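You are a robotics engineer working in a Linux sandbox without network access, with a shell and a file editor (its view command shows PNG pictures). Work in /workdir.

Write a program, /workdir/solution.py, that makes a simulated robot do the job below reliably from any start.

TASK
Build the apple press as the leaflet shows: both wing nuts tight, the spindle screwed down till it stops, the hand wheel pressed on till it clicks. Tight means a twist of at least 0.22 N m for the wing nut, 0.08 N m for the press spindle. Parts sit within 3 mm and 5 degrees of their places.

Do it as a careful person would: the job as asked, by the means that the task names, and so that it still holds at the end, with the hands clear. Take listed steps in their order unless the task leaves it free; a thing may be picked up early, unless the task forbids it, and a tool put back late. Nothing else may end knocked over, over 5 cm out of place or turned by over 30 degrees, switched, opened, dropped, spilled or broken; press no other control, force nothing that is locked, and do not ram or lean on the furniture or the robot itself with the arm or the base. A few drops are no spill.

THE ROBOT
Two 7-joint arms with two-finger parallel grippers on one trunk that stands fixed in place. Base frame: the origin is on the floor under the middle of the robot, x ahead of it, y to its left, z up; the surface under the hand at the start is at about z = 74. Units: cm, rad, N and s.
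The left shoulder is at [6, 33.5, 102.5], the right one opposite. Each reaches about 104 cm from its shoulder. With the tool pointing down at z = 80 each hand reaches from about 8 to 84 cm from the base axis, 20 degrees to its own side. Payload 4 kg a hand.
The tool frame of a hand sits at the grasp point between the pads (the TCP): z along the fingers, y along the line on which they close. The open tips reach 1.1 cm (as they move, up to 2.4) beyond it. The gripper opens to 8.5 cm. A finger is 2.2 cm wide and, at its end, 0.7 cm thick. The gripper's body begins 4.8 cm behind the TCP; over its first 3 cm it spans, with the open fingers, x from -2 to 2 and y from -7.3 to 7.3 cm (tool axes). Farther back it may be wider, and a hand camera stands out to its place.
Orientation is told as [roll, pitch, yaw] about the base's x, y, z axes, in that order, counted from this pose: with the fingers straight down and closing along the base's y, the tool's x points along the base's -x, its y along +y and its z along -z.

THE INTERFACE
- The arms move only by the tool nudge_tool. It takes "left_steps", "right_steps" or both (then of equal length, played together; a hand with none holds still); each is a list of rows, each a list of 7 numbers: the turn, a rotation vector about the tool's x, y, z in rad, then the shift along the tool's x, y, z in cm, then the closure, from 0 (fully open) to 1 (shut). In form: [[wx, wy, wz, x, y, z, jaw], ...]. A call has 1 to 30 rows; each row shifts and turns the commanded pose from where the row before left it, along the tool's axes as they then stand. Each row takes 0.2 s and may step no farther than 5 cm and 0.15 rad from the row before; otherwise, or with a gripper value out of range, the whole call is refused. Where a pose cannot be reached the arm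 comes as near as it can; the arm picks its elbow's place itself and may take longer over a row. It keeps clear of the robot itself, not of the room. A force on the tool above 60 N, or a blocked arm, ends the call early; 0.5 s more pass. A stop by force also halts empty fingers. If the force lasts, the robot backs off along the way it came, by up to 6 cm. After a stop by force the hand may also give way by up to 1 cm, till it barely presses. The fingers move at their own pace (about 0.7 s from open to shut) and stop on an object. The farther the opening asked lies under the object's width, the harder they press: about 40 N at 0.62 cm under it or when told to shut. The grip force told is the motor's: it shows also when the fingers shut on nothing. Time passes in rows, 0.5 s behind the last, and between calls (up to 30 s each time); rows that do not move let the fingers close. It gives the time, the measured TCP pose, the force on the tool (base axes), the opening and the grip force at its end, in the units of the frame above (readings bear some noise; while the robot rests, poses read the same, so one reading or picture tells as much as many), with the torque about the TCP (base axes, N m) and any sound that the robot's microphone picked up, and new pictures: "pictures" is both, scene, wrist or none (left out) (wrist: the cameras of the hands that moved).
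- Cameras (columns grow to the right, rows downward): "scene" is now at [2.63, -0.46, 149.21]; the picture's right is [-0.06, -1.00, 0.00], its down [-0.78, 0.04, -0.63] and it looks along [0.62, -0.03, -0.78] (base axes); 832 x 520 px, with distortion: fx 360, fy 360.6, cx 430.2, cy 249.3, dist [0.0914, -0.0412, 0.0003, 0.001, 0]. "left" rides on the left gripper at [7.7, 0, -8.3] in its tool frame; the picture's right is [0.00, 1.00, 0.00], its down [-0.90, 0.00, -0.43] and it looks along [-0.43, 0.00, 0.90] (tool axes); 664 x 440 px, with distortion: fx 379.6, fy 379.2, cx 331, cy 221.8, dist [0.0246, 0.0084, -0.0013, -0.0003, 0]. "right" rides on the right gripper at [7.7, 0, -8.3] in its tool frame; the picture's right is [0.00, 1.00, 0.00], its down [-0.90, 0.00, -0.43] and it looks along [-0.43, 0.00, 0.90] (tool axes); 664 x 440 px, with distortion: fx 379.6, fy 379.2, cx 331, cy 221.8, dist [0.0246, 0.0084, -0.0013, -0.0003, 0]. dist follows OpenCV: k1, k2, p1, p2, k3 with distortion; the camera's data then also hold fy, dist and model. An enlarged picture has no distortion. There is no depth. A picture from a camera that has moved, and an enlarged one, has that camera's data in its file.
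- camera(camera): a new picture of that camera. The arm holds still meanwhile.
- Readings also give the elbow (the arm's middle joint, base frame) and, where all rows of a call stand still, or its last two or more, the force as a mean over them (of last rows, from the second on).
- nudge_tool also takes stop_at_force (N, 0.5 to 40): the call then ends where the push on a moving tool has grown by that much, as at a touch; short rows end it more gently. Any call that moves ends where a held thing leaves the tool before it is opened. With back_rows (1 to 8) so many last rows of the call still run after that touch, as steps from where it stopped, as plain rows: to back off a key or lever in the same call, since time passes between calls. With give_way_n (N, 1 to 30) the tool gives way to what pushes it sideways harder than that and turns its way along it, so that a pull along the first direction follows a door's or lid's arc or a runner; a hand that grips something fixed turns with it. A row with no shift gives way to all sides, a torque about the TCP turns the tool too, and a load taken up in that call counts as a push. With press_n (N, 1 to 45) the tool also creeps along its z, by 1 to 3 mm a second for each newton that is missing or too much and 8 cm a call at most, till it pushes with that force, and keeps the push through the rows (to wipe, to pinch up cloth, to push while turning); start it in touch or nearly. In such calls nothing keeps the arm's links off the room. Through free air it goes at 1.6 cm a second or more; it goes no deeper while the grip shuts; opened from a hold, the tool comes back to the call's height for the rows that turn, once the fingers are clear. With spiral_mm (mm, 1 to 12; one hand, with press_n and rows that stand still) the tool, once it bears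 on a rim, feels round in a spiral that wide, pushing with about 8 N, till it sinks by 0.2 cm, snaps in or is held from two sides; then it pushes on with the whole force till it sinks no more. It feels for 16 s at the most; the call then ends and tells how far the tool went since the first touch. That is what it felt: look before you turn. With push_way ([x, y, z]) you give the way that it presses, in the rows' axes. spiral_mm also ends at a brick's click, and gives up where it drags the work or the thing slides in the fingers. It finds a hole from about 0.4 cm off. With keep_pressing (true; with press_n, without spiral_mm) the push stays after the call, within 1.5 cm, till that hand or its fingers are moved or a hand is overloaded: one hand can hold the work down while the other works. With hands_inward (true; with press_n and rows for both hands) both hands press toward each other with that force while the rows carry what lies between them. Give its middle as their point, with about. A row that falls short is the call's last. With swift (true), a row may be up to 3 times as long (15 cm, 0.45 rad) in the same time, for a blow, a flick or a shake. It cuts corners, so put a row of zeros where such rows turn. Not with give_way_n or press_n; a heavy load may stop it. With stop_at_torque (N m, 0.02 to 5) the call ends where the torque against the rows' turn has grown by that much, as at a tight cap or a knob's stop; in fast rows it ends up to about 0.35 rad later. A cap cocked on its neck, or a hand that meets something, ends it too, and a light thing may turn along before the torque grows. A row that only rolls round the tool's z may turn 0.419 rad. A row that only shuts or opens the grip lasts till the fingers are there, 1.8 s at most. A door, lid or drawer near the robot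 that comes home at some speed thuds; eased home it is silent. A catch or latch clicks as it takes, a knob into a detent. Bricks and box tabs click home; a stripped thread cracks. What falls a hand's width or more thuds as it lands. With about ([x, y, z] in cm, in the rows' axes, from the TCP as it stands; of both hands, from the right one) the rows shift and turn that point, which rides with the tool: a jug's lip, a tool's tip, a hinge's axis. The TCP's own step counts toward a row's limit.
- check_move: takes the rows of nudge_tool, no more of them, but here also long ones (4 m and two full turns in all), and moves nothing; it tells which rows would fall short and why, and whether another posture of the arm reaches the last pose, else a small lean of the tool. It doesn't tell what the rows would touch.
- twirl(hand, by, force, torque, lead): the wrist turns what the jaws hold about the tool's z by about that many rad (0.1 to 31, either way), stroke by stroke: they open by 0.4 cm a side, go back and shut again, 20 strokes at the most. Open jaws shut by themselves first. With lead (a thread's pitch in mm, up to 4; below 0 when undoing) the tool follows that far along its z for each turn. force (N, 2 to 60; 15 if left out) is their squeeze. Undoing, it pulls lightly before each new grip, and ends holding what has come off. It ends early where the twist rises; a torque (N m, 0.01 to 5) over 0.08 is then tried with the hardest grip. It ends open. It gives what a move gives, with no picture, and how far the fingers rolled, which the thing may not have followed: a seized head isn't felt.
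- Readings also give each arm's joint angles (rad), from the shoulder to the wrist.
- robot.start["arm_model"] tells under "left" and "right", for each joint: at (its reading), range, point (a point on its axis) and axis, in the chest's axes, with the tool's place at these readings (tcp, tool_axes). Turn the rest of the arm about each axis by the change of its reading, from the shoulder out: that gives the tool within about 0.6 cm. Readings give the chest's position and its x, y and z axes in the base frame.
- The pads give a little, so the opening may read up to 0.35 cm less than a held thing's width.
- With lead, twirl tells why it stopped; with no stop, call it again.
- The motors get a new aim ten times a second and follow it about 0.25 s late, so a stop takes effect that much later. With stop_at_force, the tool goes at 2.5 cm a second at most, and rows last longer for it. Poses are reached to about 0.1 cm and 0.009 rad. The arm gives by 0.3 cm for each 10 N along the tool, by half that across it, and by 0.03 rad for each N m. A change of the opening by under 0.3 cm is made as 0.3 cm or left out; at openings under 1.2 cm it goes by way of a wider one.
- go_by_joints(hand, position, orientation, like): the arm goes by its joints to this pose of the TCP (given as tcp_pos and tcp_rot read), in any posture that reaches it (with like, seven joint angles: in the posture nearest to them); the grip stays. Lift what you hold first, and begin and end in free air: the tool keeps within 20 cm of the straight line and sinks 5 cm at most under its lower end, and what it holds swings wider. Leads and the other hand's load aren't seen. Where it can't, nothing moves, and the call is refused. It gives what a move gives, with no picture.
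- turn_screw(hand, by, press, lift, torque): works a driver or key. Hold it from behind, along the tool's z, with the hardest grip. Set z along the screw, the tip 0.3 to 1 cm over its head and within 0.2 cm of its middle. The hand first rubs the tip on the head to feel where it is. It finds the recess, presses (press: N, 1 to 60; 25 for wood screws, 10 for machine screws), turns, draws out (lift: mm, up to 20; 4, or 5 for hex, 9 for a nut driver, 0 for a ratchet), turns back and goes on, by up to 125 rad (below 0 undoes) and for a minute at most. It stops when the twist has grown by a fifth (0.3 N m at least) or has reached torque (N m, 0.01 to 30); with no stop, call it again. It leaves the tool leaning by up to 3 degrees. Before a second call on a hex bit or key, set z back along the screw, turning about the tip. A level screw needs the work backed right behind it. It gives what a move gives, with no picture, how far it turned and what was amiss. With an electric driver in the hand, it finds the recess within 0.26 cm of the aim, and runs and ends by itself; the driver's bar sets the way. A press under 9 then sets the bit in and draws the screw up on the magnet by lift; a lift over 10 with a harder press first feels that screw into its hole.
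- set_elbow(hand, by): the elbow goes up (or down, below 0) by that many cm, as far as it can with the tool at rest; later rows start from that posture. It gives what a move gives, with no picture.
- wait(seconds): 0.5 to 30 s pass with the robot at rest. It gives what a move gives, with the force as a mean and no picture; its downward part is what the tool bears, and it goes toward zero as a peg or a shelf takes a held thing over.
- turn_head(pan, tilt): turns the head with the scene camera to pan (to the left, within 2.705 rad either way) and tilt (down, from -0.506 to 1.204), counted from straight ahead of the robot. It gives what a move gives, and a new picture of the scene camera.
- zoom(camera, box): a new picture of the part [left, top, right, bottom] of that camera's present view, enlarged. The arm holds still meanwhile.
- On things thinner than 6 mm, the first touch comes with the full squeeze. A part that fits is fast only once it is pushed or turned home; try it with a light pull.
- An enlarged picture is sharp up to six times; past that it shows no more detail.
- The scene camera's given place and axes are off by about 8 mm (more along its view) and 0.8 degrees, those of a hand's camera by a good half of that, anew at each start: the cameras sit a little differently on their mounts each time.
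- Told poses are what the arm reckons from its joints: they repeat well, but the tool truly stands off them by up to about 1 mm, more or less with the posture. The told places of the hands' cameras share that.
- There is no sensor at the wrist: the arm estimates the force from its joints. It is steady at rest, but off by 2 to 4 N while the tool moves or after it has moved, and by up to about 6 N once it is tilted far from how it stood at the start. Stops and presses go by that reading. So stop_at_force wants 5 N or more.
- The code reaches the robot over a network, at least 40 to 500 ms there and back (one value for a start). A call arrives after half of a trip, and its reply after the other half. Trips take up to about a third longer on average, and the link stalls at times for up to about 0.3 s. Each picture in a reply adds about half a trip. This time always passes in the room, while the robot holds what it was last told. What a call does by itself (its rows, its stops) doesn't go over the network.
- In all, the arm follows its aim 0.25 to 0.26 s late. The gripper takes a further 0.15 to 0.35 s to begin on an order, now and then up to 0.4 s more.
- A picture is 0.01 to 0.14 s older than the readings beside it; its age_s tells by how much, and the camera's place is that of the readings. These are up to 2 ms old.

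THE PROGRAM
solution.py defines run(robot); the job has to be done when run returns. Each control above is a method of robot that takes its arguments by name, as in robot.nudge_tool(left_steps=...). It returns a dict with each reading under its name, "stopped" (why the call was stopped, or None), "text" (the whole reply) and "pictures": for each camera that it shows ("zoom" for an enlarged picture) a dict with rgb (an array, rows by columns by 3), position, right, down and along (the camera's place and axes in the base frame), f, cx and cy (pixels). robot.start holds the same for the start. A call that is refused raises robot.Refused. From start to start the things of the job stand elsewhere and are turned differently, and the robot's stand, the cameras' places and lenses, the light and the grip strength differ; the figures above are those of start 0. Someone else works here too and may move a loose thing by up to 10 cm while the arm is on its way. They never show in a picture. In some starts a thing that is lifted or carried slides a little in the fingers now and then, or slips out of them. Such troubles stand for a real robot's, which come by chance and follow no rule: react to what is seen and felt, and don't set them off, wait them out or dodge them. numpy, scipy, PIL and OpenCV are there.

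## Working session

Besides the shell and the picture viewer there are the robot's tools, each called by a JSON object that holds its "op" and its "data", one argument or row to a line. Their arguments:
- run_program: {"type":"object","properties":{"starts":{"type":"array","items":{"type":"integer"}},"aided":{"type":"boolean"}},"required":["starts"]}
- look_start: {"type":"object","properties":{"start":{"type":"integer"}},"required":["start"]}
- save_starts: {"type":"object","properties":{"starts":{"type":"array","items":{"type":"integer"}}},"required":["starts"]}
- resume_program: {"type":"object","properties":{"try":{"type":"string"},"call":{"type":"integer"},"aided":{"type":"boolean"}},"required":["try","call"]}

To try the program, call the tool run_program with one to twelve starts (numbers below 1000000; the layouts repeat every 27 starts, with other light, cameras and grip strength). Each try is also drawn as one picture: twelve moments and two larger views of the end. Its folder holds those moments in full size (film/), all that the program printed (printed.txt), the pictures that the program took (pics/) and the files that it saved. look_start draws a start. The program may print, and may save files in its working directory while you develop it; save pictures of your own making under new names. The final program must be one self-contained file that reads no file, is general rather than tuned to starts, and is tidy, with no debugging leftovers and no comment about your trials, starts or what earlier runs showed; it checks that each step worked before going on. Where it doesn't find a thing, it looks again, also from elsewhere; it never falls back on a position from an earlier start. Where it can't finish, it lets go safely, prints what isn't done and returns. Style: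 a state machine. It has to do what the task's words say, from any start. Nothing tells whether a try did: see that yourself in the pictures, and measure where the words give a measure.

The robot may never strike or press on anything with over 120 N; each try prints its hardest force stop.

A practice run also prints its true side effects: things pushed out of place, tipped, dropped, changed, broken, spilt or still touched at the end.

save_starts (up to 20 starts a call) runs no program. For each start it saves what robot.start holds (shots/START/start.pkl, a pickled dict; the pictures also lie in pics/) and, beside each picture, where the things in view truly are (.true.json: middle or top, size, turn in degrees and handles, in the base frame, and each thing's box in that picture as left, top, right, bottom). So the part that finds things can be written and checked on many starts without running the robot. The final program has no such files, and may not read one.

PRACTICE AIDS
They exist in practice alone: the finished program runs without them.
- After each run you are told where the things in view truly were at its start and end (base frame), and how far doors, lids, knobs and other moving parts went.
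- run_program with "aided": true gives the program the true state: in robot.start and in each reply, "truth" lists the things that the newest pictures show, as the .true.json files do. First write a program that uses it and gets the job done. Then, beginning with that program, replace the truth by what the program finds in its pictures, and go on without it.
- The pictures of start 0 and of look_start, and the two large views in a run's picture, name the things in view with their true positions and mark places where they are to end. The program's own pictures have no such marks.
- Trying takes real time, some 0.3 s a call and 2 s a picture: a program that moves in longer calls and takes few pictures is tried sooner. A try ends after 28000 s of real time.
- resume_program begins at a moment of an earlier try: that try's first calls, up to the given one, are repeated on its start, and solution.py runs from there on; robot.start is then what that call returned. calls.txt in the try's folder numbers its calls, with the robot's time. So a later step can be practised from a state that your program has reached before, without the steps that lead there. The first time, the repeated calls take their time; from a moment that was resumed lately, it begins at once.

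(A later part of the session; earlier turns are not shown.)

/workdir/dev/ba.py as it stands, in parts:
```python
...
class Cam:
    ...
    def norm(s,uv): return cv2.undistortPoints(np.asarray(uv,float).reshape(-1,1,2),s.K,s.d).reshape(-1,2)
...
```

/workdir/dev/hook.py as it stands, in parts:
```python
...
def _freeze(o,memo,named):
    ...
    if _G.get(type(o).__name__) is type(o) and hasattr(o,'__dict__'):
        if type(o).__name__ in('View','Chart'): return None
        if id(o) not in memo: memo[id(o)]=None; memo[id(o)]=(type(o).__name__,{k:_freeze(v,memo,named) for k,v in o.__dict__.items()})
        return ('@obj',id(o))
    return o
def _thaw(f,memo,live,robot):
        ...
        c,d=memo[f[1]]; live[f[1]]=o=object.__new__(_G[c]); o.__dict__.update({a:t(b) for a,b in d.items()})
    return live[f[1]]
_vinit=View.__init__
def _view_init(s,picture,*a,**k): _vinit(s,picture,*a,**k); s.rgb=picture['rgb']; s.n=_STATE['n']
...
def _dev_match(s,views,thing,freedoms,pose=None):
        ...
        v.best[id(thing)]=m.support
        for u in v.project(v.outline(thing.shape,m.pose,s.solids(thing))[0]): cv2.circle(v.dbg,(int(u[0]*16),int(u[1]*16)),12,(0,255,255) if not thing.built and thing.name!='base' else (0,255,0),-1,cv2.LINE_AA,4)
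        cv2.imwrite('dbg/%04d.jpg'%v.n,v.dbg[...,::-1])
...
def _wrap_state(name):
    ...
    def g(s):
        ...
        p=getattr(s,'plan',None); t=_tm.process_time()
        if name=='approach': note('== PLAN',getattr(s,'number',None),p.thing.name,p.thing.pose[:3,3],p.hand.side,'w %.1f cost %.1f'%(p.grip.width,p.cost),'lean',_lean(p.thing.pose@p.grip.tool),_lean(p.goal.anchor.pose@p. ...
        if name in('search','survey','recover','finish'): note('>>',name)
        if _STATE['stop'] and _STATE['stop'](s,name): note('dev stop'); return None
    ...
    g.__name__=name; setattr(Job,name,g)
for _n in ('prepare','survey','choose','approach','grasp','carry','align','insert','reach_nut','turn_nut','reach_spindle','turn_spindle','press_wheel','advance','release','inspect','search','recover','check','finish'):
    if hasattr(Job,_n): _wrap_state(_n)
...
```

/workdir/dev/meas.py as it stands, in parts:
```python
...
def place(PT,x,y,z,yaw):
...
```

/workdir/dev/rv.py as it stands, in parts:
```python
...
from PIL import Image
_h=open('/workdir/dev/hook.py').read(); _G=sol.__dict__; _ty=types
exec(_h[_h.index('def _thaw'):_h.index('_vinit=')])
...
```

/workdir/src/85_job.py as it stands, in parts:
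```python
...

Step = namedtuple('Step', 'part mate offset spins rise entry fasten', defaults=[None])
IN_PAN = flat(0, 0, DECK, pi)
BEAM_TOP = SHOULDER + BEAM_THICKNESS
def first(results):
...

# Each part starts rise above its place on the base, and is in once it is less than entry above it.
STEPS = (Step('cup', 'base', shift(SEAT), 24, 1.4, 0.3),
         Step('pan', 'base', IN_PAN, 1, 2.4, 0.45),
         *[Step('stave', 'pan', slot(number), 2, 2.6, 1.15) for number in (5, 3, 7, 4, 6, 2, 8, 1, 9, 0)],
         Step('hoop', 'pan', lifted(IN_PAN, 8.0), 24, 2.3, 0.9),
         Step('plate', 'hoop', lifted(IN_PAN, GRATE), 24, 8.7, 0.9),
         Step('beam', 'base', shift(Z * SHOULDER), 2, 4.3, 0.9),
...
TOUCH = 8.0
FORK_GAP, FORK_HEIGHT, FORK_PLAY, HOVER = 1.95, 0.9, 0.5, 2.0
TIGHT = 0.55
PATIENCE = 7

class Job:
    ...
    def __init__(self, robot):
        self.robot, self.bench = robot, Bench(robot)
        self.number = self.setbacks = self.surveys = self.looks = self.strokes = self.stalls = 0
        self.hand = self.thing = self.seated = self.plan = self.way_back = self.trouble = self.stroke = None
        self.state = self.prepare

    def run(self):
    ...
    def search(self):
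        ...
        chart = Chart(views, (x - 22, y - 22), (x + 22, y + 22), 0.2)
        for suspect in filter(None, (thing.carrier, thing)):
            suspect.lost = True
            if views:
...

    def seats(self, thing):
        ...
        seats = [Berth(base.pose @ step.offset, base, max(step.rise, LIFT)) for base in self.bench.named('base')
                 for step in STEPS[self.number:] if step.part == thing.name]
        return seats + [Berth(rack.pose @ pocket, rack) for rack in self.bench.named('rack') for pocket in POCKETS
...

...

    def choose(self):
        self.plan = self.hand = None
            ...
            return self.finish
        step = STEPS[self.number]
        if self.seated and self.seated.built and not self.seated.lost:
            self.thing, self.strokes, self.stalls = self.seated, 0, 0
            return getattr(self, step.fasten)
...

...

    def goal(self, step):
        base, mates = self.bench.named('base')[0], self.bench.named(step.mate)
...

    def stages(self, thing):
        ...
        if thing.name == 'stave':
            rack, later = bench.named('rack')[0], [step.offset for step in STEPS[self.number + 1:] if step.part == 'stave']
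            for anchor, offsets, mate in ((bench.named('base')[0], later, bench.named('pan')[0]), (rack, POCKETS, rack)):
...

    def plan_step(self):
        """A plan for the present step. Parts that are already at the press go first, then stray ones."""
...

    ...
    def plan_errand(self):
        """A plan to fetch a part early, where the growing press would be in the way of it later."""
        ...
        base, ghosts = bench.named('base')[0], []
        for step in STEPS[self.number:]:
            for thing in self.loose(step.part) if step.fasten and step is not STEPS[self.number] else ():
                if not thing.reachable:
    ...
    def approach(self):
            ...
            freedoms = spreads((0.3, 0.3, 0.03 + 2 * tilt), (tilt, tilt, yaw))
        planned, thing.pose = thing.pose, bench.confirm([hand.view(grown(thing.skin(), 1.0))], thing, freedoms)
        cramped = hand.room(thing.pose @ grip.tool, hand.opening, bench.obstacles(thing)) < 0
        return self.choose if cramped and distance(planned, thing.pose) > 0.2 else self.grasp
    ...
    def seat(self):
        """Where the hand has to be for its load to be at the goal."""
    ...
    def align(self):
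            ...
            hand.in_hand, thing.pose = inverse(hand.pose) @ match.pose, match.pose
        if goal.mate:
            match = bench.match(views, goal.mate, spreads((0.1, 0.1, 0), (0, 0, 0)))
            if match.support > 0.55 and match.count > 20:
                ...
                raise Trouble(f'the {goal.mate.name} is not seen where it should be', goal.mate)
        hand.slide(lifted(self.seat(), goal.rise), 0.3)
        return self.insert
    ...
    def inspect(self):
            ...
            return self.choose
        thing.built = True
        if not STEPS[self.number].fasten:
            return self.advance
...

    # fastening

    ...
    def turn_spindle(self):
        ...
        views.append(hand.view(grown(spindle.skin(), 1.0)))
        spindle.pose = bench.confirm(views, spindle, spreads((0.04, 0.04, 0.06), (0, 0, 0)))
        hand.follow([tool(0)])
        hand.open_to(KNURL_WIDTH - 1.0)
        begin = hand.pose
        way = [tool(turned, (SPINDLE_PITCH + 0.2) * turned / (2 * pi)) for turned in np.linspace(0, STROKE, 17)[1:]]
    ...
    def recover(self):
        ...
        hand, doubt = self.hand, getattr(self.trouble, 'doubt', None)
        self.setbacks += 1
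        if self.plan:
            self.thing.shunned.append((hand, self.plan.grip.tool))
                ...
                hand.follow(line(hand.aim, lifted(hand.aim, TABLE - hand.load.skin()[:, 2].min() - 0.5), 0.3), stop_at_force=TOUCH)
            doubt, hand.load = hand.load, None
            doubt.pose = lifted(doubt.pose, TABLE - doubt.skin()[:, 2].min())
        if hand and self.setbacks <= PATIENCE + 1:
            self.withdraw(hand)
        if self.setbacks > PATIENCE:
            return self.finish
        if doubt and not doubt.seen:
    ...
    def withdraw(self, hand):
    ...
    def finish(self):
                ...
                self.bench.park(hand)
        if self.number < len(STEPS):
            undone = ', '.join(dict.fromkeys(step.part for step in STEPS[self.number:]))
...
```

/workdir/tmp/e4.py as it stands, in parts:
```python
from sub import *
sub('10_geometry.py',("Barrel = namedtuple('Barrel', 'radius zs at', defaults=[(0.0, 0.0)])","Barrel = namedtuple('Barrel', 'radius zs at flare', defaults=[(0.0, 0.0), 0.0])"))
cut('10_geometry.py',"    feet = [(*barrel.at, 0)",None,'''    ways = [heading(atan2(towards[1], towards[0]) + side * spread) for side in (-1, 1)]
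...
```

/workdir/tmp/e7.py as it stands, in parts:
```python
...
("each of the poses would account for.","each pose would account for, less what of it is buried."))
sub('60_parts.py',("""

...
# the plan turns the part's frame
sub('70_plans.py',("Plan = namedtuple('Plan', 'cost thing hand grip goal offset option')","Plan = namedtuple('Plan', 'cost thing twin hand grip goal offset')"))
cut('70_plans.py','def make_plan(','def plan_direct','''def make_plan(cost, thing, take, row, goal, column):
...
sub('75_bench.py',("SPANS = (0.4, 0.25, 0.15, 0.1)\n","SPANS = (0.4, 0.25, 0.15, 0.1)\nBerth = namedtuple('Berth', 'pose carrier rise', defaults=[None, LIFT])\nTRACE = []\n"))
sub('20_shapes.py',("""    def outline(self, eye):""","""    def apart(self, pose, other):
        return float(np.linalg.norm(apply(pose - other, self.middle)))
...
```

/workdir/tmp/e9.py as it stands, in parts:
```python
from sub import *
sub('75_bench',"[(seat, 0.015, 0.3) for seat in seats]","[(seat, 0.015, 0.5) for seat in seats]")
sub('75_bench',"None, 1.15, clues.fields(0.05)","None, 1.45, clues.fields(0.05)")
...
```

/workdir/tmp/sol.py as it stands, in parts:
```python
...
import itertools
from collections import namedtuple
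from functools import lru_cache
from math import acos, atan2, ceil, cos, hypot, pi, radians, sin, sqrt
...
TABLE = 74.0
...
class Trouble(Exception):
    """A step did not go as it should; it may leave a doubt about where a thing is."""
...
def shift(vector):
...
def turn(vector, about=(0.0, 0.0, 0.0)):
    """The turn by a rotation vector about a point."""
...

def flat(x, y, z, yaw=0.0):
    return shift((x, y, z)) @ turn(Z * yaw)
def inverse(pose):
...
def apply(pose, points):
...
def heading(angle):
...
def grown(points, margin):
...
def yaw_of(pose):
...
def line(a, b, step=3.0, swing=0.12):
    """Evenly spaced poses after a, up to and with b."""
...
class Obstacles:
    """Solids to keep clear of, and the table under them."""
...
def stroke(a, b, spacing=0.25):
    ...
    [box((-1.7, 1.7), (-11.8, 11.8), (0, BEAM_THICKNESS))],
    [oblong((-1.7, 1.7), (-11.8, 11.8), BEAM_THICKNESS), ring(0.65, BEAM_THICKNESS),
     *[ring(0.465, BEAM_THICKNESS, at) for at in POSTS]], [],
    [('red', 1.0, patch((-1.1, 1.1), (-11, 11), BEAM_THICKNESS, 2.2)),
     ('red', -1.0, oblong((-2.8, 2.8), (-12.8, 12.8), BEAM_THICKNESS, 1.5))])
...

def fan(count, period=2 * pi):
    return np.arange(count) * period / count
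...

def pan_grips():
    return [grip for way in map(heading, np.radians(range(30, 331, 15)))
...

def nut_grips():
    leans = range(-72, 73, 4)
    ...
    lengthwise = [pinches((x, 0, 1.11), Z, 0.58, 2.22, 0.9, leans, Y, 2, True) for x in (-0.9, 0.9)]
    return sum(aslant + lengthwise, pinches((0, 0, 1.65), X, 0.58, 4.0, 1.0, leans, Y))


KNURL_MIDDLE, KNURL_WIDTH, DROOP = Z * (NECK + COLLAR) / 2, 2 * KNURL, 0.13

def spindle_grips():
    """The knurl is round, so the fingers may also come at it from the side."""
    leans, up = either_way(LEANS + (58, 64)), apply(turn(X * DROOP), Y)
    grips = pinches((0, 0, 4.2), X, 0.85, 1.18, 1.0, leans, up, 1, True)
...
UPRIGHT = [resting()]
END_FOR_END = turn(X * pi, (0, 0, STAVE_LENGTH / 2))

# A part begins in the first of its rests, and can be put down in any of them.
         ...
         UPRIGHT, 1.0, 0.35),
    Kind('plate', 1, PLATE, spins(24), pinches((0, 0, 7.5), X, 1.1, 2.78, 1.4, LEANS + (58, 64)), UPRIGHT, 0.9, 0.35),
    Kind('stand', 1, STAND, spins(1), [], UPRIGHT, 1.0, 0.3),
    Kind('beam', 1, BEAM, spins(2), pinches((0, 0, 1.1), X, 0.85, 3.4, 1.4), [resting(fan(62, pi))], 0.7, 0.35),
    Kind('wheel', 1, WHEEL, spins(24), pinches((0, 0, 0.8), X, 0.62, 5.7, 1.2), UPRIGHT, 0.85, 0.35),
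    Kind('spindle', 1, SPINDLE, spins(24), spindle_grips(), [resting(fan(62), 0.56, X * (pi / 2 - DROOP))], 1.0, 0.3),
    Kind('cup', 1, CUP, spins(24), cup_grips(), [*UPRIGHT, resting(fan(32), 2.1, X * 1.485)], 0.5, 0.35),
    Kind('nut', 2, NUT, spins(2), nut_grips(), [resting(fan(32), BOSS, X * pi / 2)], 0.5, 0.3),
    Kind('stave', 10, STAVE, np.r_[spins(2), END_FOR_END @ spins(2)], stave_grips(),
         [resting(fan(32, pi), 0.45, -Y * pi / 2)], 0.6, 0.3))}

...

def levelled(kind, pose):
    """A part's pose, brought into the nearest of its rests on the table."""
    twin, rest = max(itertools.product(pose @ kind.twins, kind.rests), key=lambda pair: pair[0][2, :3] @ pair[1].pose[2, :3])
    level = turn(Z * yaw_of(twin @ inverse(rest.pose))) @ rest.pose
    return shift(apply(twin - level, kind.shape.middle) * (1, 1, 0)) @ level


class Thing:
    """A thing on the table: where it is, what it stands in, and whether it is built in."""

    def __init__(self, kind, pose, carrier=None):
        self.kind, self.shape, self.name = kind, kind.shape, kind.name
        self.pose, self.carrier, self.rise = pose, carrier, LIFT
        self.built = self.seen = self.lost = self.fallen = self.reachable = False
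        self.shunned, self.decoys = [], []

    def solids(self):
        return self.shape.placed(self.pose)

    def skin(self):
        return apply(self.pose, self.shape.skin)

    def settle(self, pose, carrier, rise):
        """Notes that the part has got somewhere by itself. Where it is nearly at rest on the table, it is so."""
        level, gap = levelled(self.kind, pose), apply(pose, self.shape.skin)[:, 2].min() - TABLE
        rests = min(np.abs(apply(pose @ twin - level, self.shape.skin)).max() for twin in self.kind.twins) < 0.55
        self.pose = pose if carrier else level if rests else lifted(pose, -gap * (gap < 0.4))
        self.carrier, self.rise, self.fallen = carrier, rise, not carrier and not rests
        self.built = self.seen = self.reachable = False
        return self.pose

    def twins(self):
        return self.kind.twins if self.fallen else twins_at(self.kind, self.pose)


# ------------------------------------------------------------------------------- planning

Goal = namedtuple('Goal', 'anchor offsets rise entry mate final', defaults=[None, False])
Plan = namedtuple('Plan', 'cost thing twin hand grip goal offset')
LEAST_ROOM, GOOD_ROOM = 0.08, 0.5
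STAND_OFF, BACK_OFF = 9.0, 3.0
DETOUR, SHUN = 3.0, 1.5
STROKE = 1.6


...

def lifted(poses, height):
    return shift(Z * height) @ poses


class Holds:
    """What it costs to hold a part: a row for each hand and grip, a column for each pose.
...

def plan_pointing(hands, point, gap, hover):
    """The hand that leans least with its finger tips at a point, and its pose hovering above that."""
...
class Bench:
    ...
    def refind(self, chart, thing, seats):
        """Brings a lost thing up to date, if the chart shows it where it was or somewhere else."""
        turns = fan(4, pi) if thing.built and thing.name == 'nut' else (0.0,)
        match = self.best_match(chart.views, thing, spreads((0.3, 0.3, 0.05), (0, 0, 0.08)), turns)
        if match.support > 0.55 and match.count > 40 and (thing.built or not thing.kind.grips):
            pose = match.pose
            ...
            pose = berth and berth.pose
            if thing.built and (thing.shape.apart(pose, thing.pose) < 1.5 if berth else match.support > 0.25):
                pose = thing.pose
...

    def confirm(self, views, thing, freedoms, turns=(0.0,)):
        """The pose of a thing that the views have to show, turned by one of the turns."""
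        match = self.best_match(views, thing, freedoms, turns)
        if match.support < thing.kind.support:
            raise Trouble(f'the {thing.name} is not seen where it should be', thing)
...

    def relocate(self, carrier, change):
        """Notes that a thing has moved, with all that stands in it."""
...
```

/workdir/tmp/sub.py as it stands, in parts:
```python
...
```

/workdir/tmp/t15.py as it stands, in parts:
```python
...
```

View /workdir/tmp/a.png

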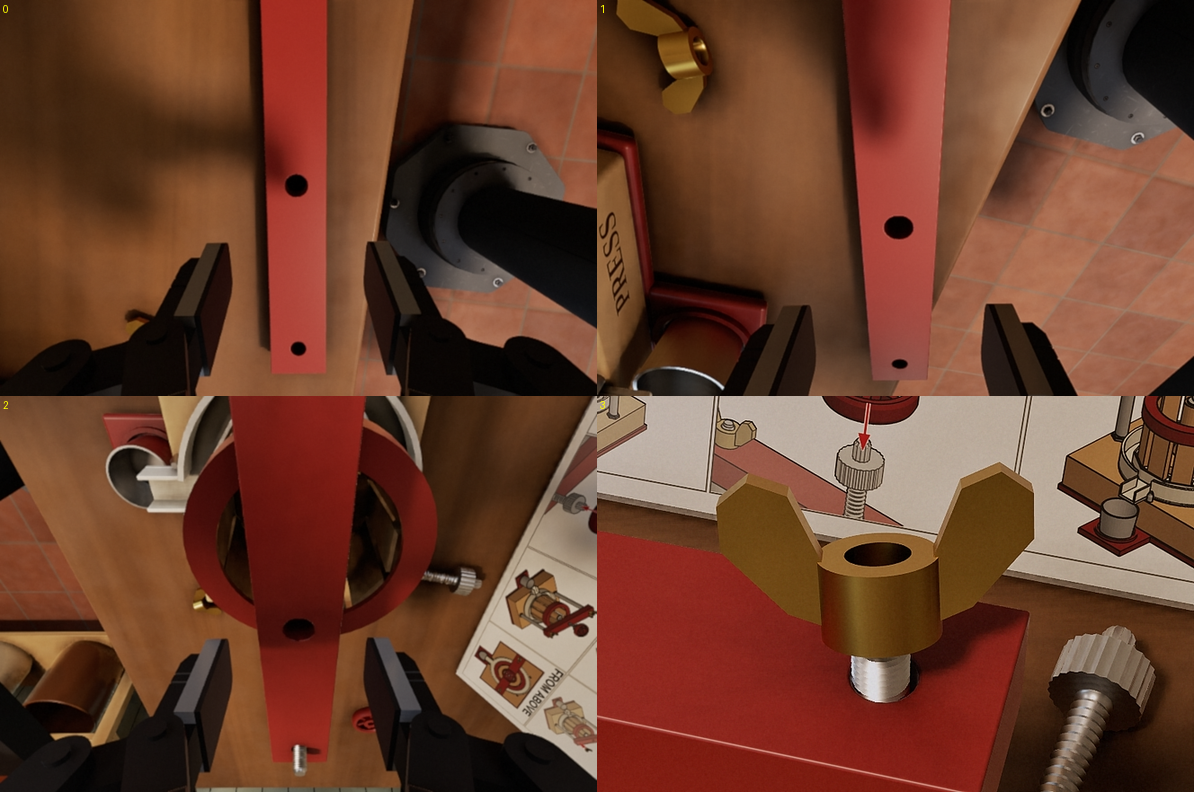

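```bash
cd /workdir && python3 tmp/t15.py 023 024 2>&1 | tail -12 | cut -c1-250; awk '/^\[343 /,/^\[357 /' runs/024_start201/log.txt | cut -c1-150 | head; awk '/^\[413 /,/^\[430 /' runs/024_start201/log.txt | grep "match" | cut -c1-150; python3 build.py --lib; python3 tmp/t20.py 024_start204:299 024_start200:359 | cut -c1-220; awk '/^\[33 /,/^\[43 /' runs/024_start204/log.txt | cut -c1-170
```

```text
cup [(1, 12), (3, 1)]
pan [(1, 12), (2, 1)]
stave [(0, 3), (1, 110), (3, 1), (4, 4), (5, 1), (10, 1)]
hoop [(1, 12)]
plate [(1, 11)]
beam [(-15, 1), (1, 12)]
nut [(1, 12), (2, 1), (4, 2), (7, 1)]
spindle [(1, 6), (3, 1)]
wheel [(1, 4), (4, 1), (5, 1)]
stave* [(1, 5)]
spindle* [(1, 1)]
nut* [(1, 2)]
[343 756]    match plate sup 0.67 n 376 d [ 0.076 -0.046 -0.058] deg [-0.2  0.1  0. ]
[343 756]    truth pressing plate [-0.042 -0.039 -0.05 ] 122.000 tilt 0 [81.6, 90.3]
[343 756] == PLAN 14 beam [ 47.052 -37.02   74.   ] right w 3.4 cost 0.9 lean 28 28 
[347 766]    match beam sup 1.00 n 238 d [-0.231 -0.036 -0.002] deg [0.  0.  0.1]
[350 772]    match beam sup 1.00 n 128 d [ 0.037 -0.044 -0.001] deg [ 0.   0.  -0.1]
[352 777]    grasp gap 3.390 sq 42.700 F [-0.1  2.  -4.7] cpu 0
[356 784]    match beam sup 0.88 n 114 d [-0.185  0.085 -0.017] deg [ 0.5 -0.1  0.1]
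[356 784]    match base sup 0.44 n 160 d [-0.402  0.081  0.   ] deg [0. 0. 0.]
[359 791]   <nudge_tool> stopped in row 6 (right hand): FORCE F [-0.7  2.  -1.1] T [-0.08 -0.09 -0.15]
[362 796]   <nudge_tool> stopped in row 6 (right hand): FORCE F [-1.1  0.4 -1.9] T [ 0.12 -0.19 -0.08]
[413 883]    match beam sup 0.98 n 389 d [ 0.095  0.027 -0.018] deg [ 0.  0. -0.]
[418 898]    match beam sup 1.00 n 210 d [ 0.42  -0.168 -0.029] deg [0. 0. 0.]
[421 904]    match beam sup 0.97 n 133 d [ 0.012  0.012 -0.055] deg [ 0.  0. -0.]
[427 918]    match beam sup 0.92 n 118 d [ 0.176  0.034 -0.152] deg [-0.2  0.1  0.2]
[427 918]    match base sup 0.79 n 123 d [-0.042 -0.014  0.   ] deg [0. 0. 0.]
start204 299 stave 4 None | good 1.71(0.5 s0.38) | bad 1.62(0.0 s0.39) d0  9s
start200 359 beam 4 None | good  | bad 1.54(0.0 s0.88) d8 T [62.5, -6.8, 79.5] 99 9s
[33 60]    find base (array([67.819,  9.931, 74.   ]), 0, array([0., 0., 1.]))
[33 60]    find leaflet (array([89.276, 17.657, 74.   ]), -2, array([0., 0., 1.]))
[33 60]    find rack (array([54.085, 39.78 , 74.   ]), 2, array([0., 0., 1.]))
[33 60]    find pan (array([ 71.939, -13.097,  74.   ]), -176, array([0., 0., 1.]))
[33 60]    find hoop (array([72.748, 32.572, 74.   ]), 0, array([0., 0., 1.]))
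[33 60]    find plate (array([72.692, 48.588, 74.   ]), 0, array([0., 0., 1.]))
[33 60]    find stand (array([ 67.115, -29.433,  74.   ]), 0, array([0., 0., 1.]))
[33 60]    find beam (array([ 47.459, -19.331,  74.   ]), 1, array([0., 0., 1.]))
[33 60]    find wheel (array([ 93.217, -18.613,  74.   ]), 0, array([0., 0., 1.]))
[33 60]    find spindle (array([51.343, -9.687, 74.56 ]), 104, array([0.   , 0.992, 0.13 ]))
[33 60]    find cup (array([ 76.864, -36.815,  74.   ]), -1, array([0., 0., 1.]))
[33 60]    find nut (array([ 54.271, -38.177,  74.75 ]), 7, array([0., 1., 0.]))
[33 60]    find nut (array([81.444,  4.928, 74.75 ]), -19, array([0., 1., 0.]))
[33 60]    survey cpu 18
[33 60] == PLAN 0 nut [81.444  4.928 74.75 ] left w 2.2 cost 8.7 lean 28 28 STAGE
[37 88]    match nut sup 0.88 n 232 d [-0.118  0.131  0.036] deg [ 0.   0.  -0.8]
[40 93]    match nut sup 0.79 n 219 d [-0.038  0.036 -0.056] deg [-0.  -0.  -0.1]
[41 96]   <nudge_tool> stopped in row 2 (left hand): the held thing left the tool; the commanded pose is now the measured one F [-1.8  1.   0.7] T [-0.04 -0.18 -0.01]
[41 96] !! TROUBLE in grasp : the fingers missed the nut
[41 96] >> recover
[43 99] >> search
```

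```bash
cd /workdir && cat > tmp/t27.py <<'E'
"""lowest supports by kind and state (best of each group of matches on one call)"""
import sys,glob,re,os,collections
D=collections.defaultdict(list)
for d in sorted(sum([glob.glob('/workdir/runs/%s*'%a) for a in sys.argv[1:]],[])):
    S=sorted((int(os.path.basename(f)[:4]),os.path.getmtime(f),os.path.basename(f)[5:-5]) for f in glob.glob(d+'/dbg/*.snap')); best={}
    for l in open(d+'/log.txt'):
        w=l.split()
        if len(w)>5 and w[2]=='match':
            n=int(w[0][1:]); st=[s for s in S if s[0]<n][-1][2]; k=(n,w[3],st); best[k]=max(best.get(k,0),float(w[5]))
    for (n,name,st),s in best.items(): D[name,st].append(s)
for name in dict.fromkeys(k[0] for k in D): print(name,' | '.join('%s %s'%(k[1],' '.join('%.2f'%s for s in sorted(v)[:3])) for k,v in D.items() if k[0]==name))
E
python3 tmp/t27.py 023
```

```text
cup approach 0.87 0.91 0.92 | grasp 0.88 0.89 0.89 | align 0.87 0.88 0.88 | inspect 0.87 0.87 0.87
base align 0.54 0.55 0.55
pan approach 0.90 0.92 0.94 | grasp 0.84 0.87 0.89 | align 0.52 0.52 0.58 | inspect 0.85 0.86 0.88
stave approach 0.62 0.72 0.72 | grasp 0.78 0.82 0.82 | align 0.54 0.61 0.61 | inspect 0.50 0.59 0.62
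hoop approach 0.95 0.96 0.97 | grasp 0.93 0.96 0.97 | align 0.76 0.78 0.80 | inspect 0.77 0.80 0.80
plate approach 0.81 0.81 0.83 | grasp 0.76 0.80 0.81 | align 0.85 0.85 0.85 | inspect 0.52 0.58 0.59
beam approach 0.98 0.99 1.00 | grasp 0.94 0.96 0.98 | align 0.27 0.68 0.75 | inspect 0.84 0.84 0.87
nut approach 0.83 0.84 0.85 | grasp 0.86 0.87 0.88 | align 0.88 0.89 0.89 | inspect 0.55 0.78 0.82 | turn_nut 0.44 0.46 0.47
spindle approach 0.51 0.58 0.59 | grasp 0.59 0.60 0.66 | align 0.41 0.43 0.47 | inspect 0.56 0.57 0.76 | reach_spindle 0.71 0.75 0.77 | turn_spindle 0.32 0.33 0.35
wheel approach 0.62 0.62 0.67 | grasp 0.65 0.66 0.97 | align 0.71 0.85 0.87 | inspect 0.65 0.73 0.74
rack align 0.77
```

```bash
cd /workdir && cp -r src tmp/src_024 && cd tmp && cat > e11.py <<'E'
from sub import *
sub('10_geometry',"from collections import namedtuple\n","from collections import Counter, namedtuple\nfrom dataclasses import dataclass\n")
sub('20_shapes',"""    [oblong((-1.7, 1.7), (-11.8, 11.8), BEAM_THICKNESS), ring(0.65, BEAM_THICKNESS),
     *[ring(0.465, BEAM_THICKNESS, at) for at in POSTS]], [],
""","""    [*[np.vstack([oblong((-1.7, 1.7), (-11.8, 11.8), z), ring(0.65, z), *[ring(0.465, z, at) for at in POSTS]])
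       for z in (0, BEAM_THICKNESS)],
     *[stroke((x, y, 0), (x, y, BEAM_THICKNESS), 0.15) for x in (-1.7, 1.7) for y in (-11.8, 11.8)]], [],
""")
# parts
sub('60_parts',"""def pan_grips():""","""def up_at(tilt):
    \"\"\"The way up, in the axes of a part that is tilted about its x.\"\"\"
    return np.array([0.0, sin(tilt), cos(tilt)])


NUT_TIPPED, PLATE_TIPPED, CUP_TIPPED, SPINDLE_LYING = 2.0, 1.96, 1.485, 1.44


def pan_grips():""")
sub('60_parts',"""def nut_grips():""","""def plate_grips():
    leans = LEANS + (58, 64)
    return (pinches((0, 0, 7.5), X, 1.1, 2.78, 1.4, leans)
            + pinches((0, 0, 5.5), X, 1.0, 2.78, 1.4, either_way(leans), up_at(PLATE_TIPPED), 1, True))


def beam_grips():
    ways = (((0, 4, 1.1), X, 0.85, 3.4, Z), ((0.8, 0, 1), Z, 0.7, 2.0, X), ((0.8, 4, 1), Z, 0.7, 2.0, X))
    return sum((pinches(contact, closing, depth, width, 1.0, either_way(LEANS), up, 1 + contact[1], True)
                for contact, closing, depth, width, up in ways), pinches((0, 0, 1.1), X, 0.85, 3.4, 1.4))


def nut_grips():""")
sub('60_parts',"""    return sum(aslant + lengthwise, pinches((0, 0, 1.65), X, 0.58, 4.0, 1.0, leans, Y))
""","""    tipped = pinches((0, 0, 1.6), X, 0.38, 4.0, 1.0, leans, up_at(NUT_TIPPED), 3)
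    return sum(aslant + lengthwise, pinches((0, 0, 1.65), X, 0.58, 4.0, 1.0, leans, Y) + tipped)
""")
sub('60_parts',"KNURL_MIDDLE, KNURL_WIDTH, DROOP = Z * (NECK + COLLAR) / 2, 2 * KNURL, 0.13","KNURL_MIDDLE, KNURL_WIDTH = Z * (NECK + COLLAR) / 2, 2 * KNURL")
sub('60_parts',"apply(turn(X * DROOP), Y)","up_at(SPINDLE_LYING)")
cut('60_parts',"    Kind('plate',","    Kind('stand'","""    Kind('plate', 1, PLATE, spins(24), plate_grips(), [*UPRIGHT, resting(fan(32), 4.51, X * PLATE_TIPPED)], 0.9, 0.35),
""")
cut('60_parts',"    Kind('beam',","    Kind('wheel'","""    Kind('beam', 1, BEAM, flips(BEAM_THICKNESS), beam_grips(),
         [resting(fan(62, pi)), resting(height=1.2, tilt=-Y * pi / 4), resting(height=1.7, tilt=-Y * pi / 2)], 0.6, 0.35),
""")
sub('60_parts',"X * (pi / 2 - DROOP)","X * SPINDLE_LYING")
sub('60_parts',"resting(fan(32), 2.1, X * 1.485)","resting(height=2.1, tilt=X * CUP_TIPPED)")
sub('60_parts',"resting(fan(32), 4.51, X * PLATE_TIPPED)","resting(height=4.51, tilt=X * PLATE_TIPPED)")
sub('60_parts',"nut_grips(), [resting(fan(32), BOSS, X * pi / 2)], 0.5, 0.3),","nut_grips(),\n         [resting(fan(32), BOSS, X * pi / 2), resting(height=1.14, tilt=X * NUT_TIPPED)], 0.5, 0.3),")
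sub('60_parts',"""np.r_[spins(2), END_FOR_END @ spins(2)], stave_grips(),
         [resting""","""flips(STAVE_LENGTH), stave_grips(), [resting""")
sub('60_parts',"END_FOR_END = turn(X * pi, (0, 0, STAVE_LENGTH / 2))\n","")
sub('60_parts',"""def fan(count""","""def flips(height):
    return np.r_[spins(2), turn(X * pi, Z * height / 2) @ spins(2)]


def fan(count""")
cut('60_parts',"def levelled",None,'''def levelled(kind, pose):
    """A part's pose, brought into the nearest of its rests on the table."""
    twin, rest = max(itertools.product(pose @ kind.twins, kind.rests),
                     key=lambda pair: pair[0][2, :3] @ pair[1].pose[2, :3])
    level = turn(Z * yaw_of(twin @ inverse(rest.pose))) @ rest.pose
    return shift(apply(twin - level, kind.shape.middle) * (1, 1, 0)) @ level


class Thing:
    """A thing on the table: where it is, what it stands in, which step put it in, and whether that is done."""

    def __init__(self, kind, pose, carrier=None):
        self.kind, self.shape, self.name = kind, kind.shape, kind.name
        self.pose, self.carrier, self.rise, self.step = pose, carrier, LIFT, None
        self.done = self.seen = self.lost = self.fallen = self.reachable = False
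        self.shunned, self.decoys = [], []

    def solids(self):
        return self.shape.placed(self.pose)

    def skin(self):
        return apply(self.pose, self.shape.skin)

    def grounded(self):
        """The pose brought straight down onto the table."""
        return lifted(self.pose, TABLE - self.skin()[:, 2].min())

    def settle(self, pose, carrier, rise):
        """Notes that the part has got somewhere by itself. Where it is nearly at rest on the table, it is so."""
        self.pose, self.carrier, self.rise, self.step = pose, carrier, rise, None
        self.done = self.seen = self.fallen = self.reachable = False
        if not carrier:
            level = levelled(self.kind, pose)
            if min(np.abs(apply(pose @ twin - level, self.shape.skin)).max() for twin in self.kind.twins) < 0.55:
                self.pose = level
            elif self.skin()[:, 2].min() < TABLE + 0.4:
                self.pose = self.grounded()
            self.fallen = not np.allclose(self.pose[2], self.kind.rests[0].pose[2])
        return self.pose

    def twins(self):
        return self.kind.twins if self.fallen else twins_at(self.kind, self.pose)
''')
# plans
sub('70_plans',"""def lifted(poses, height):
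    return shift(Z * height) @ poses


""","")
sub('10_geometry',"""def flat(x""","""def lifted(poses, height):
    return shift(Z * height) @ poses


def flat(x""")
sub('70_plans',"""def plan_pointing(""","""def plan_drag(hands, thing, obstacles):
    \"\"\"A hand, its pose with the shut finger tips on a part, and the shift that draws the part into the open.\"\"\"
    skin, solids = thing.skin(), Obstacles(obstacles.solids, floor=0.0)
    middle = skin.mean(0)

    def gain(way):
        rooms = [solids.room(skin + share * way, 0.0, DRAG) for share in (0, 0.1, 0.25, 0.5, 1)]
        return rooms[-1] + 10 * (min(rooms) - rooms[0]) - 0.3 * max(hypot(*(middle + way - HANDY)[:2]), 20)

    way = max((DRAG * heading(bearing) for bearing in fan(12)), key=gain)
    top = skin[np.argmax(skin[:, 2] - 0.2 * np.linalg.norm(skin - middle, axis=1))]
    rows = list(itertools.product(hands, pinches((0, 0, 0), X, 0.01, 0.0, 0.0)))
    holds = Holds(rows, shift(top) @ spins(12), obstacles, lambda held: [held, shift(way) @ held, lifted(held, LIFT)])
    cost, row, column = holds.cheapest()
    if cost == np.inf:
        raise Trouble(f'the {thing.name} cannot be got at', thing)
    return rows[row][0], holds.ways[row, column, 0], way


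def plan_pointing(""")
sub('70_plans',"STROKE = 1.6\n","STROKE, DRAG = 1.6, 5.0\nHANDY = np.array([60.0, 0.0, TABLE])\n")
# bench
sub('75_bench',"turns = fan(4, pi) if thing.built and thing.name == 'nut'","turns = fan(4, pi) if thing.step and thing.name == 'nut'")
sub('75_bench',"and (thing.built or not thing.kind.grips)","and (thing.step or not thing.kind.grips)")
sub('75_bench',"if thing.built and (thing.shape.apart","if thing.step and (thing.shape.apart")
sub('75_bench',"""    def confirm(self, views, thing, freedoms, turns=(0.0,)):""","""    def confirm(self, views, thing, freedoms, turns=(0.0,), margin=0.0):""")
sub('75_bench',"if match.support < thing.kind.support:","if match.support < thing.kind.support + margin:")
sub('75_bench',"""    def relocate(self""","""    def track(self, views, thing):
        \"\"\"Shifts a thing, with what it stands in and with, to where the views show it. Tells whether they may.\"\"\"
        for spread in (0.1, 0.25):
            match = self.match(views, thing, spreads((spread, spread, 0), (0, 0, 0)))
            if match.support > 0.5 and match.count > 200 * spread:
                self.relocate(thing.carrier or thing, match.pose @ inverse(thing.pose))
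                return True
        return match.support > 0.25 or match.count < 60

    def relocate(self""")
# job
cut('85_job',"Step = namedtuple","IN_PAN =",'''@dataclass(frozen=True, eq=False)
class Step:
    """A part starts rise above its place on the base, and is in once it is less than entry above it."""
    part: str
    mate: str
    offset: np.ndarray
    spins: int
    rise: float
    entry: float
    fasten: str = ''


''')
sub('85_job',"# Each part starts rise above its place on the base, and is in once it is less than entry above it.\n","")
sub('85_job',"shift(SEAT), 24, 1.4, 0.3)","shift(SEAT), 24, 1.4, 0.2)")
sub('85_job',"""        self.number = self.setbacks = self.surveys = self.looks = self.strokes = self.stalls = 0
        self.hand = self.thing = self.seated = self.plan = self.way_back = self.trouble = self.stroke = None
        self.state = self.prepare
""","""        self.surveys = self.looks = self.reviews = self.strokes = self.stalls = 0
        self.hand = self.thing = self.plan = self.way_back = self.trouble = self.stroke = None
        self.state, self.step, self.setbacks, self.aside = self.prepare, STEPS[0], Counter(), {}
""")
sub('85_job',"""        for suspect in filter(None, (thing.carrier, thing)):
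""","""        for anchor in bench.named('base') + bench.named('rack') if views else ():
            bench.track(views, anchor)
        for suspect in filter(None, (thing.carrier, thing)):
""")
sub('85_job',"for step in STEPS[self.number:] if step.part == thing.name]","for step in self.todo() if step.part == thing.name]")
cut('85_job',"    def choose(self):","    def goal(self",'''    def todo(self):
        done = [thing.step for thing in self.bench.things if thing.done]
        return [step for step in STEPS if step not in done]

    def choose(self):
        self.plan = self.hand = None
        todo = self.todo()
        if not self.reviews and (not todo or todo[0].part == 'beam'):
            return self.review
        if not todo:
            return self.finish
        self.step = step = todo[0]
        self.thing = first(thing for thing in self.bench.things if thing.step is step and not thing.lost)
        if self.thing:
            self.strokes = self.stalls = 0
            return getattr(self, step.fasten)
        if not self.loose('base') or not self.loose(step.part):
            raise Trouble(f'the base or the {step.part} was not found')
        self.plan = self.plan_errand() or self.plan_step()
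        if not self.plan:
            self.thing = min(self.loose(step.part), key=lambda thing: len(thing.shunned))
            return self.drag
        self.hand, self.thing = self.plan.hand, self.plan.thing
        self.thing.pose = self.thing.pose @ self.plan.twin
        return self.approach

    def loose(self, name):
        return [thing for thing in self.bench.named(name) if not thing.step and not thing.lost]

''')
cut('85_job',"            rack, later = bench","    def plan_step",'''            base, pan, rack = (bench.named(name)[0] for name in ('base', 'pan', 'rack'))
            later = [step.offset for step in self.todo()[1:] if step.part == 'stave']
            for anchor, offsets, mate in ((base, later, pan), (rack, POCKETS, rack)):
                free = [offset @ spins(2) for offset in offsets if bench.vacant(anchor.pose @ offset, thing.kind, None)]
                yield Goal(anchor, np.reshape(free, (-1, 4, 4)), 2.6, 1.15, mate)
        as_it_lies = Rest(shift(-thing.skin().mean(0) * (1, 1, 0)) @ thing.grounded(), ())
        for rest in thing.kind.rests + [as_it_lies] * thing.fallen:
            yield Goal(bench, bench.free_places(thing, rest), 1.5, 0.8)

''')
sub('85_job',"""        step = STEPS[self.number]
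        goal, loose = self.goal(step), self.loose(step.part)
""","""        goal, loose = self.goal(self.step), self.loose(self.step.part)
""")
sub('85_job',"""        for step in STEPS[self.number:]:
            for thing in self.loose(step.part) if step.fasten and step is not STEPS[self.number] else ():""","""        for step in self.todo():
            for thing in self.loose(step.part) if step.fasten and step is not self.step else ():""")
sub('85_job',"""        planned, thing.pose = thing.pose, bench.confirm([hand.view(grown(thing.skin(), 1.0))], thing, freedoms)
""","""        planned = thing.pose
        thing.pose = bench.confirm([hand.view(grown(thing.skin(), 1.0))], thing, freedoms, margin=0.1)
""")
cut('85_job',"        if goal.mate:\n","        hand.slide(lifted(self.seat(), goal.rise), 0.3)","""        if goal.mate and not bench.track(views, goal.mate) and goal.mate is goal.anchor:
            raise Trouble(f'the {goal.mate.name} is not seen where it should be', goal.mate)
""")
cut('85_job',"        thing.built = True\n","    # fastening",'''        thing.step = self.step
        if not self.step.fasten:
            return self.advance
        thing.pose = shift(seen[:3, 3] - thing.pose[:3, 3]) @ thing.pose
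        return self.choose

    def fits(self, thing, seen):
        """Tells whether a part is near enough to the pose that it should have."""
        off, tilt = apply(seen - thing.pose, thing.shape.middle), np.linalg.norm(seen[:3, 2] - thing.pose[:3, 2])
        if self.step.fasten:
            return hypot(*off[:2]) < 0.4 and tilt < 0.2
        return hypot(*off[:2]) < 0.3 and abs(off[2]) < 0.5 and tilt < 0.07

    def advance(self):
        self.thing.done, self.reviews = True, 0
        for hand in self.bench.hands:
            hand.clicked = False
        return self.choose

    def drag(self):
        """Draws a part that no grip fits into the open, under the finger tips."""
        bench, thing = self.bench, self.thing
        hand, pose, way = plan_drag(bench.hands, thing, bench.obstacles(thing))
        self.hand, hand.opening = hand, 0.0
        bench.send(hand, lifted(pose, LIFT))
        if not hand.follow(line(hand.aim, lifted(pose, -0.6), 0.15), stop_at_force=TOUCH):
            start = hand.pose
            hand.slide(shift(way) @ hand.aim, 0.25, press_n=TOUCH, push_way=(-hand.aim[2, :3]).tolist())
            thing.pose = shift((hand.pose - start)[:3, 3] * (1, 1, 0)) @ thing.pose
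        hand.slide(lifted(hand.aim, LIFT), 0.5)
        raise Trouble(f'the {thing.name} has no place to be taken by', thing)

    # looking the press over

    def review(self):
        """Looks whether the parts that sit loosely in the press are still in their places."""
        bench, base = self.bench, self.bench.named('base')[0]
        self.reviews += 1
        x, y = base.pose[:2, 3]
        self.hand = bench.hands[int(y < 0)]
        views = bench.overlook(self.hand, [(x - 12, y - 13), (x - 12, y + 13)], apply(base.pose, (-3, 0, 10)))
        if not views:
            raise Trouble('the press cannot be looked over')
        change = bench.confirm(views, base, spreads((0.25, 0.25, 0.1), (0, 0, 0.015))) @ inverse(base.pose)
        bench.relocate(base, lifted(change, base.pose[2, 3] - (change @ base.pose)[2, 3]))
        self.aside = {}
        for thing in bench.named('cup') + bench.named('hoop') + bench.named('plate'):
            match = bench.match(views, thing, spreads((0.2, 0.2, 0), (0, 0, 0)), lifted(thing.pose, change[2, 3]))
            off = (match.pose - thing.pose)[:3, 3] * (1, 1, 0)
            if match.support < 0.25 and thing.name != 'plate':
                raise Trouble(f'the {thing.name} is no longer in its place', thing)
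            if match.support > 0.5 and hypot(*off[:2]) > ASIDE:
                self.aside[thing] = off
        return self.centre if self.aside and self.reviews < 4 else self.choose

    def centre(self):
        """Shifts a part that was knocked aside back into its place."""
        bench, hand = self.bench, self.hand
        thing, off = first(self.aside.items())
        take = fetches(options([hand], thing.kind, False), shift(off) @ thing.pose @ thing.twins(), bench.obstacles(thing))
        cost, row, column = take.cheapest()
        if cost == np.inf:
            return self.choose
        grip, tool = take.rows[row][1], take.ways[row, column, 0]
        hand.opening = grip.width + grip.spare
        bench.send(hand, backed(tool, BACK_OFF))
        if hand.follow(line(hand.aim, tool, 0.3), stop_at_force=TOUCH):
            hand.open_to(grip.width - 1.0)
            hand.slide(shift(-off) @ tool, 0.1, stop_at_force=15)
            hand.open_to(grip.width + grip.spare)
        hand.slide(backed(hand.aim, BACK_OFF), 0.6)
        return self.review

''')
sub('85_job',"""        spindle.pose = bench.confirm(views, spindle, spreads((0.04, 0.04, 0.06), (0, 0, 0)))
        hand.follow([tool(0)])
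        hand.open_to(KNURL_WIDTH - 1.0)
""","""        match = bench.match(views, spindle, spreads((0.04, 0.04, 0.06), (0, 0, 0)))
        if match.support > spindle.kind.support:
            spindle.pose = match.pose
        hand.follow([tool(0)])
        hand.open_to(KNURL_WIDTH - 1.0)
        if abs(hand.gap - KNURL_WIDTH) > 0.5:
            hand.open_to(KNURL_WIDTH + 1.0)
            raise Trouble('the fingers missed the spindle', spindle)
""")
sub('85_job',"TIGHT = 0.55\n","TIGHT, ASIDE = 0.55, 0.25\n")
sub('85_job',"        self.setbacks += 1\n","        self.setbacks[self.step] += 1\n")
sub('85_job',"""            doubt, hand.load = hand.load, None
            doubt.pose = lifted(doubt.pose, TABLE - doubt.skin()[:, 2].min())
        if hand and self.setbacks <= PATIENCE + 1:
            self.withdraw(hand)
        if self.setbacks > PATIENCE:
""","""            doubt, hand.load = hand.load, None
            doubt.pose, self.reviews = doubt.grounded(), 0
        if hand and self.setbacks[self.step] <= PATIENCE + 1:
            self.withdraw(hand)
        if self.setbacks[self.step] > PATIENCE:
""")
cut('85_job',"        if self.number < len(STEPS):","        return None\n\n\ndef run","""        undone = ', '.join(dict.fromkeys(step.part for step in self.todo()))
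        if undone:
            print(f'Not done: {undone}. Last trouble: {self.trouble}.')
        for thing, off in self.aside.items():
            print(f'Not done: the {thing.name} is {hypot(*off[:2]):.2f} cm off its place.')
        if not undone and not self.aside:
            print('The apple press is built.')
""")
sub('dev/hook.py',"not thing.built and","not thing.step and")
sub('dev/hook.py',"getattr(s,'number',None)","STEPS.index(s.step)")
sub('dev/hook.py',"'recover','check','finish')","'recover','review','centre','drag','finish')")
sub('dev/hook.py',"if name in('search','survey','recover','finish')","if name in('search','survey','recover','review','centre','drag','finish')")
sub('dev/hook.py',"    return live[f[1]]\n","""        if c=='Job' and 'number' in d: _upgrade(o)
    return live[f[1]]
def _upgrade(j):
    j.step=STEPS[min(j.number,len(STEPS)-1)]; j.setbacks=Counter(); j.reviews=0; j.aside={}; base=j.bench.named('base')
    for t in j.bench.things:
        t.step=min((q for q in STEPS[:j.number+1] if q.part==t.name),key=lambda q:t.shape.apart(t.pose,base[0].pose@q.offset),default=None) if t.__dict__.pop('built') else None
        t.done=bool(t.step) and t is not j.__dict__.get('seated')
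    del j.number
""")
E
python3 e11.py && cd .. && grep -n "number\|\.built\|seated\|END_FOR" src/*.py | grep -v "def slot\|slot(number)\|Z \* number"; cat dev/offline.py; cat tmp/t.py
```

```text
"""plans the whole job on the stored layouts, with routes; python3 dev/offline.py [starts]"""
import sys; sys.path.insert(0,'/workdir/dev')
from sv import *
F=pickle.load(open('/workdir/tmp/found.pkl','rb'))
class Rb: start=pickle.load(open('/workdir/shots/0/start.pkl','rb'))
def lean(T): return round(np.degrees(acos(min(1,-T[2,2]))))
def setup(s):
    j=Job(Rb); b=j.bench
    for k,L in F[s].items():
        for T in L: b.things.append(Thing(KINDS[k],T))
    b.hull=cv2.convexHull(np.float32(np.vstack([t.skin()[:,:2] for t in b.things]))); r=b.named('rack')[0]
    b.things+=[Thing(KINDS['stave'],r.pose@p,r) for p in POCKETS]
    for h in b.hands: h.aim=h.pose=h.parking()
    return j
def play(j,out):
    b=j.bench; base=b.named('base')[0]
    for _ in range(45):
        if j.number==len(STEPS): break
        st=STEPS[j.number]
        try: j.choose()
        except Trouble as e:
            out.append('%s:---'%st.part); th=j.loose(st.part)[0]; th.pose=base.pose@st.offset; th.built=True; j.number+=1; continue
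        p=j.plan; th=p.thing; h=p.hand; T=p.goal.anchor.pose@p.offset; flag=''
        for o in b.hands:
            if o is not h: o.aim=o.parking()
        h.opening=p.grip.width+p.grip.spare; V=b.vantage(h,th.pose@p.grip.tool)
        if b.route(h,V) is None: flag+='!A'
        h.aim=V; h.gap=h.opening
        if b.route(h,backed(th.pose@p.grip.tool,3)) is None: flag+='!G'
        h.aim=lifted(th.pose@p.grip.tool,th.rise); h.load,h.in_hand=th,inverse(p.grip.tool); h.gap=h.opening=p.grip.width
        if b.route(h,lifted(T@p.grip.tool,p.goal.rise)) is None: flag+='!C'
        out.append('%s%s:%s%d/%d%s=%.1f%s'%(th.name[:2],'' if p.goal.final else '*',h.side[0].upper(),lean(th.pose@p.grip.tool),lean(T@p.grip.tool),'d' if p.grip.drop else 'e' if p.grip.width==2.6 else 'r' if p.grip.rough else '',p.cost,flag))
        h.load=None; th.pose=T; h.gap=h.opening=p.grip.width+p.grip.spare; h.aim=backed(lifted(T@p.grip.tool,p.grip.drop),3); V=b.vantage(h,backed(h.aim,-3))
        if b.route(h,V) is None: out[-1]+='!I'
        h.aim=V; th.carrier=None if p.goal.anchor is b else p.goal.anchor; th.rise=max(LIFT,p.goal.rise)
        if p.goal.final:
            th.built=True; j.number+=1
            try:
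                if th.name=='nut':
                    g,V=plan_pointing(b.hands,apply(T,Z*FORK_HEIGHT),FORK_GAP,HOVER); g.gap=g.opening=FORK_GAP; th.pose=lifted(T,-0.8)
                if th.name=='spindle':
                    g,V=plan_strokes(b.hands,th,b.obstacles(th)); V=backed(V,3); g.gap=g.opening=3.9; th.pose=lifted(T,-1.08)
                if th.name=='wheel':
                    g,V=plan_pointing(b.hands,apply(T,Z*HUB),0,HOVER); g.gap=g.opening=0; V=V@turn(Z*pi/2)
                if st.fasten:
                    for o in b.hands:
                        if o is not g: o.aim=o.parking()
                    out[-1]+='[%s%d%s]'%(g.side[0].upper(),lean(V),'' if b.route(g,V) else '!'); g.aim=V
            except Trouble as e: out[-1]+='[!%s]'%e
if __name__=='__main__':
  for s in [int(a) for a in sys.argv[1:]] or STARTS:
    t=time.time(); j=setup(s); out=[]; play(j,out)
    print(s,j.bench.named('base')[0].pose[:2,3].round(),' '.join(out),'%.0fs'%(time.time()-t),flush=True)
import sys; sys.path.insert(0,'/workdir/dev')
from sv import *
import offline as O, sol
F=O.F
for s in [int(a) for a in sys.argv[1:]]:
    t=time.time(); V=survey(s); b=Bench(O.Rb); ch=Chart(V,(36,-72),(104,72),0.25); out=[]
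    log=[]; f0=sol.fit
    def f(*a,**k): m=f0(*a,**k); log.append(m); return m
    sol.fit=f
    for kind in KINDS.values():
        for i in range(kind.count if kind.name!='stave' else 0):
            log.clear(); p=b.find(ch,kind)
            if p is None: out.append(kind.name+':NONE'); continue
            b.things.append(Thing(kind,p)); d=min(distance(p,q) for q in F[s][kind.name]); sup=[m.support for m in log if m.pose is p][0]
            out.append('%s %.2f%s'%(kind.name[:2],sup,' OFF %.1f'%d if d>0.25 else ''))
            if kind.name=='rack': b.things+=[Thing(KINDS['stave'],p@q,b.things[-1]) for q in POCKETS]
    sol.fit=f0
    print(s,' '.join(out),'%.0fs'%(time.time()-t),flush=True)
```

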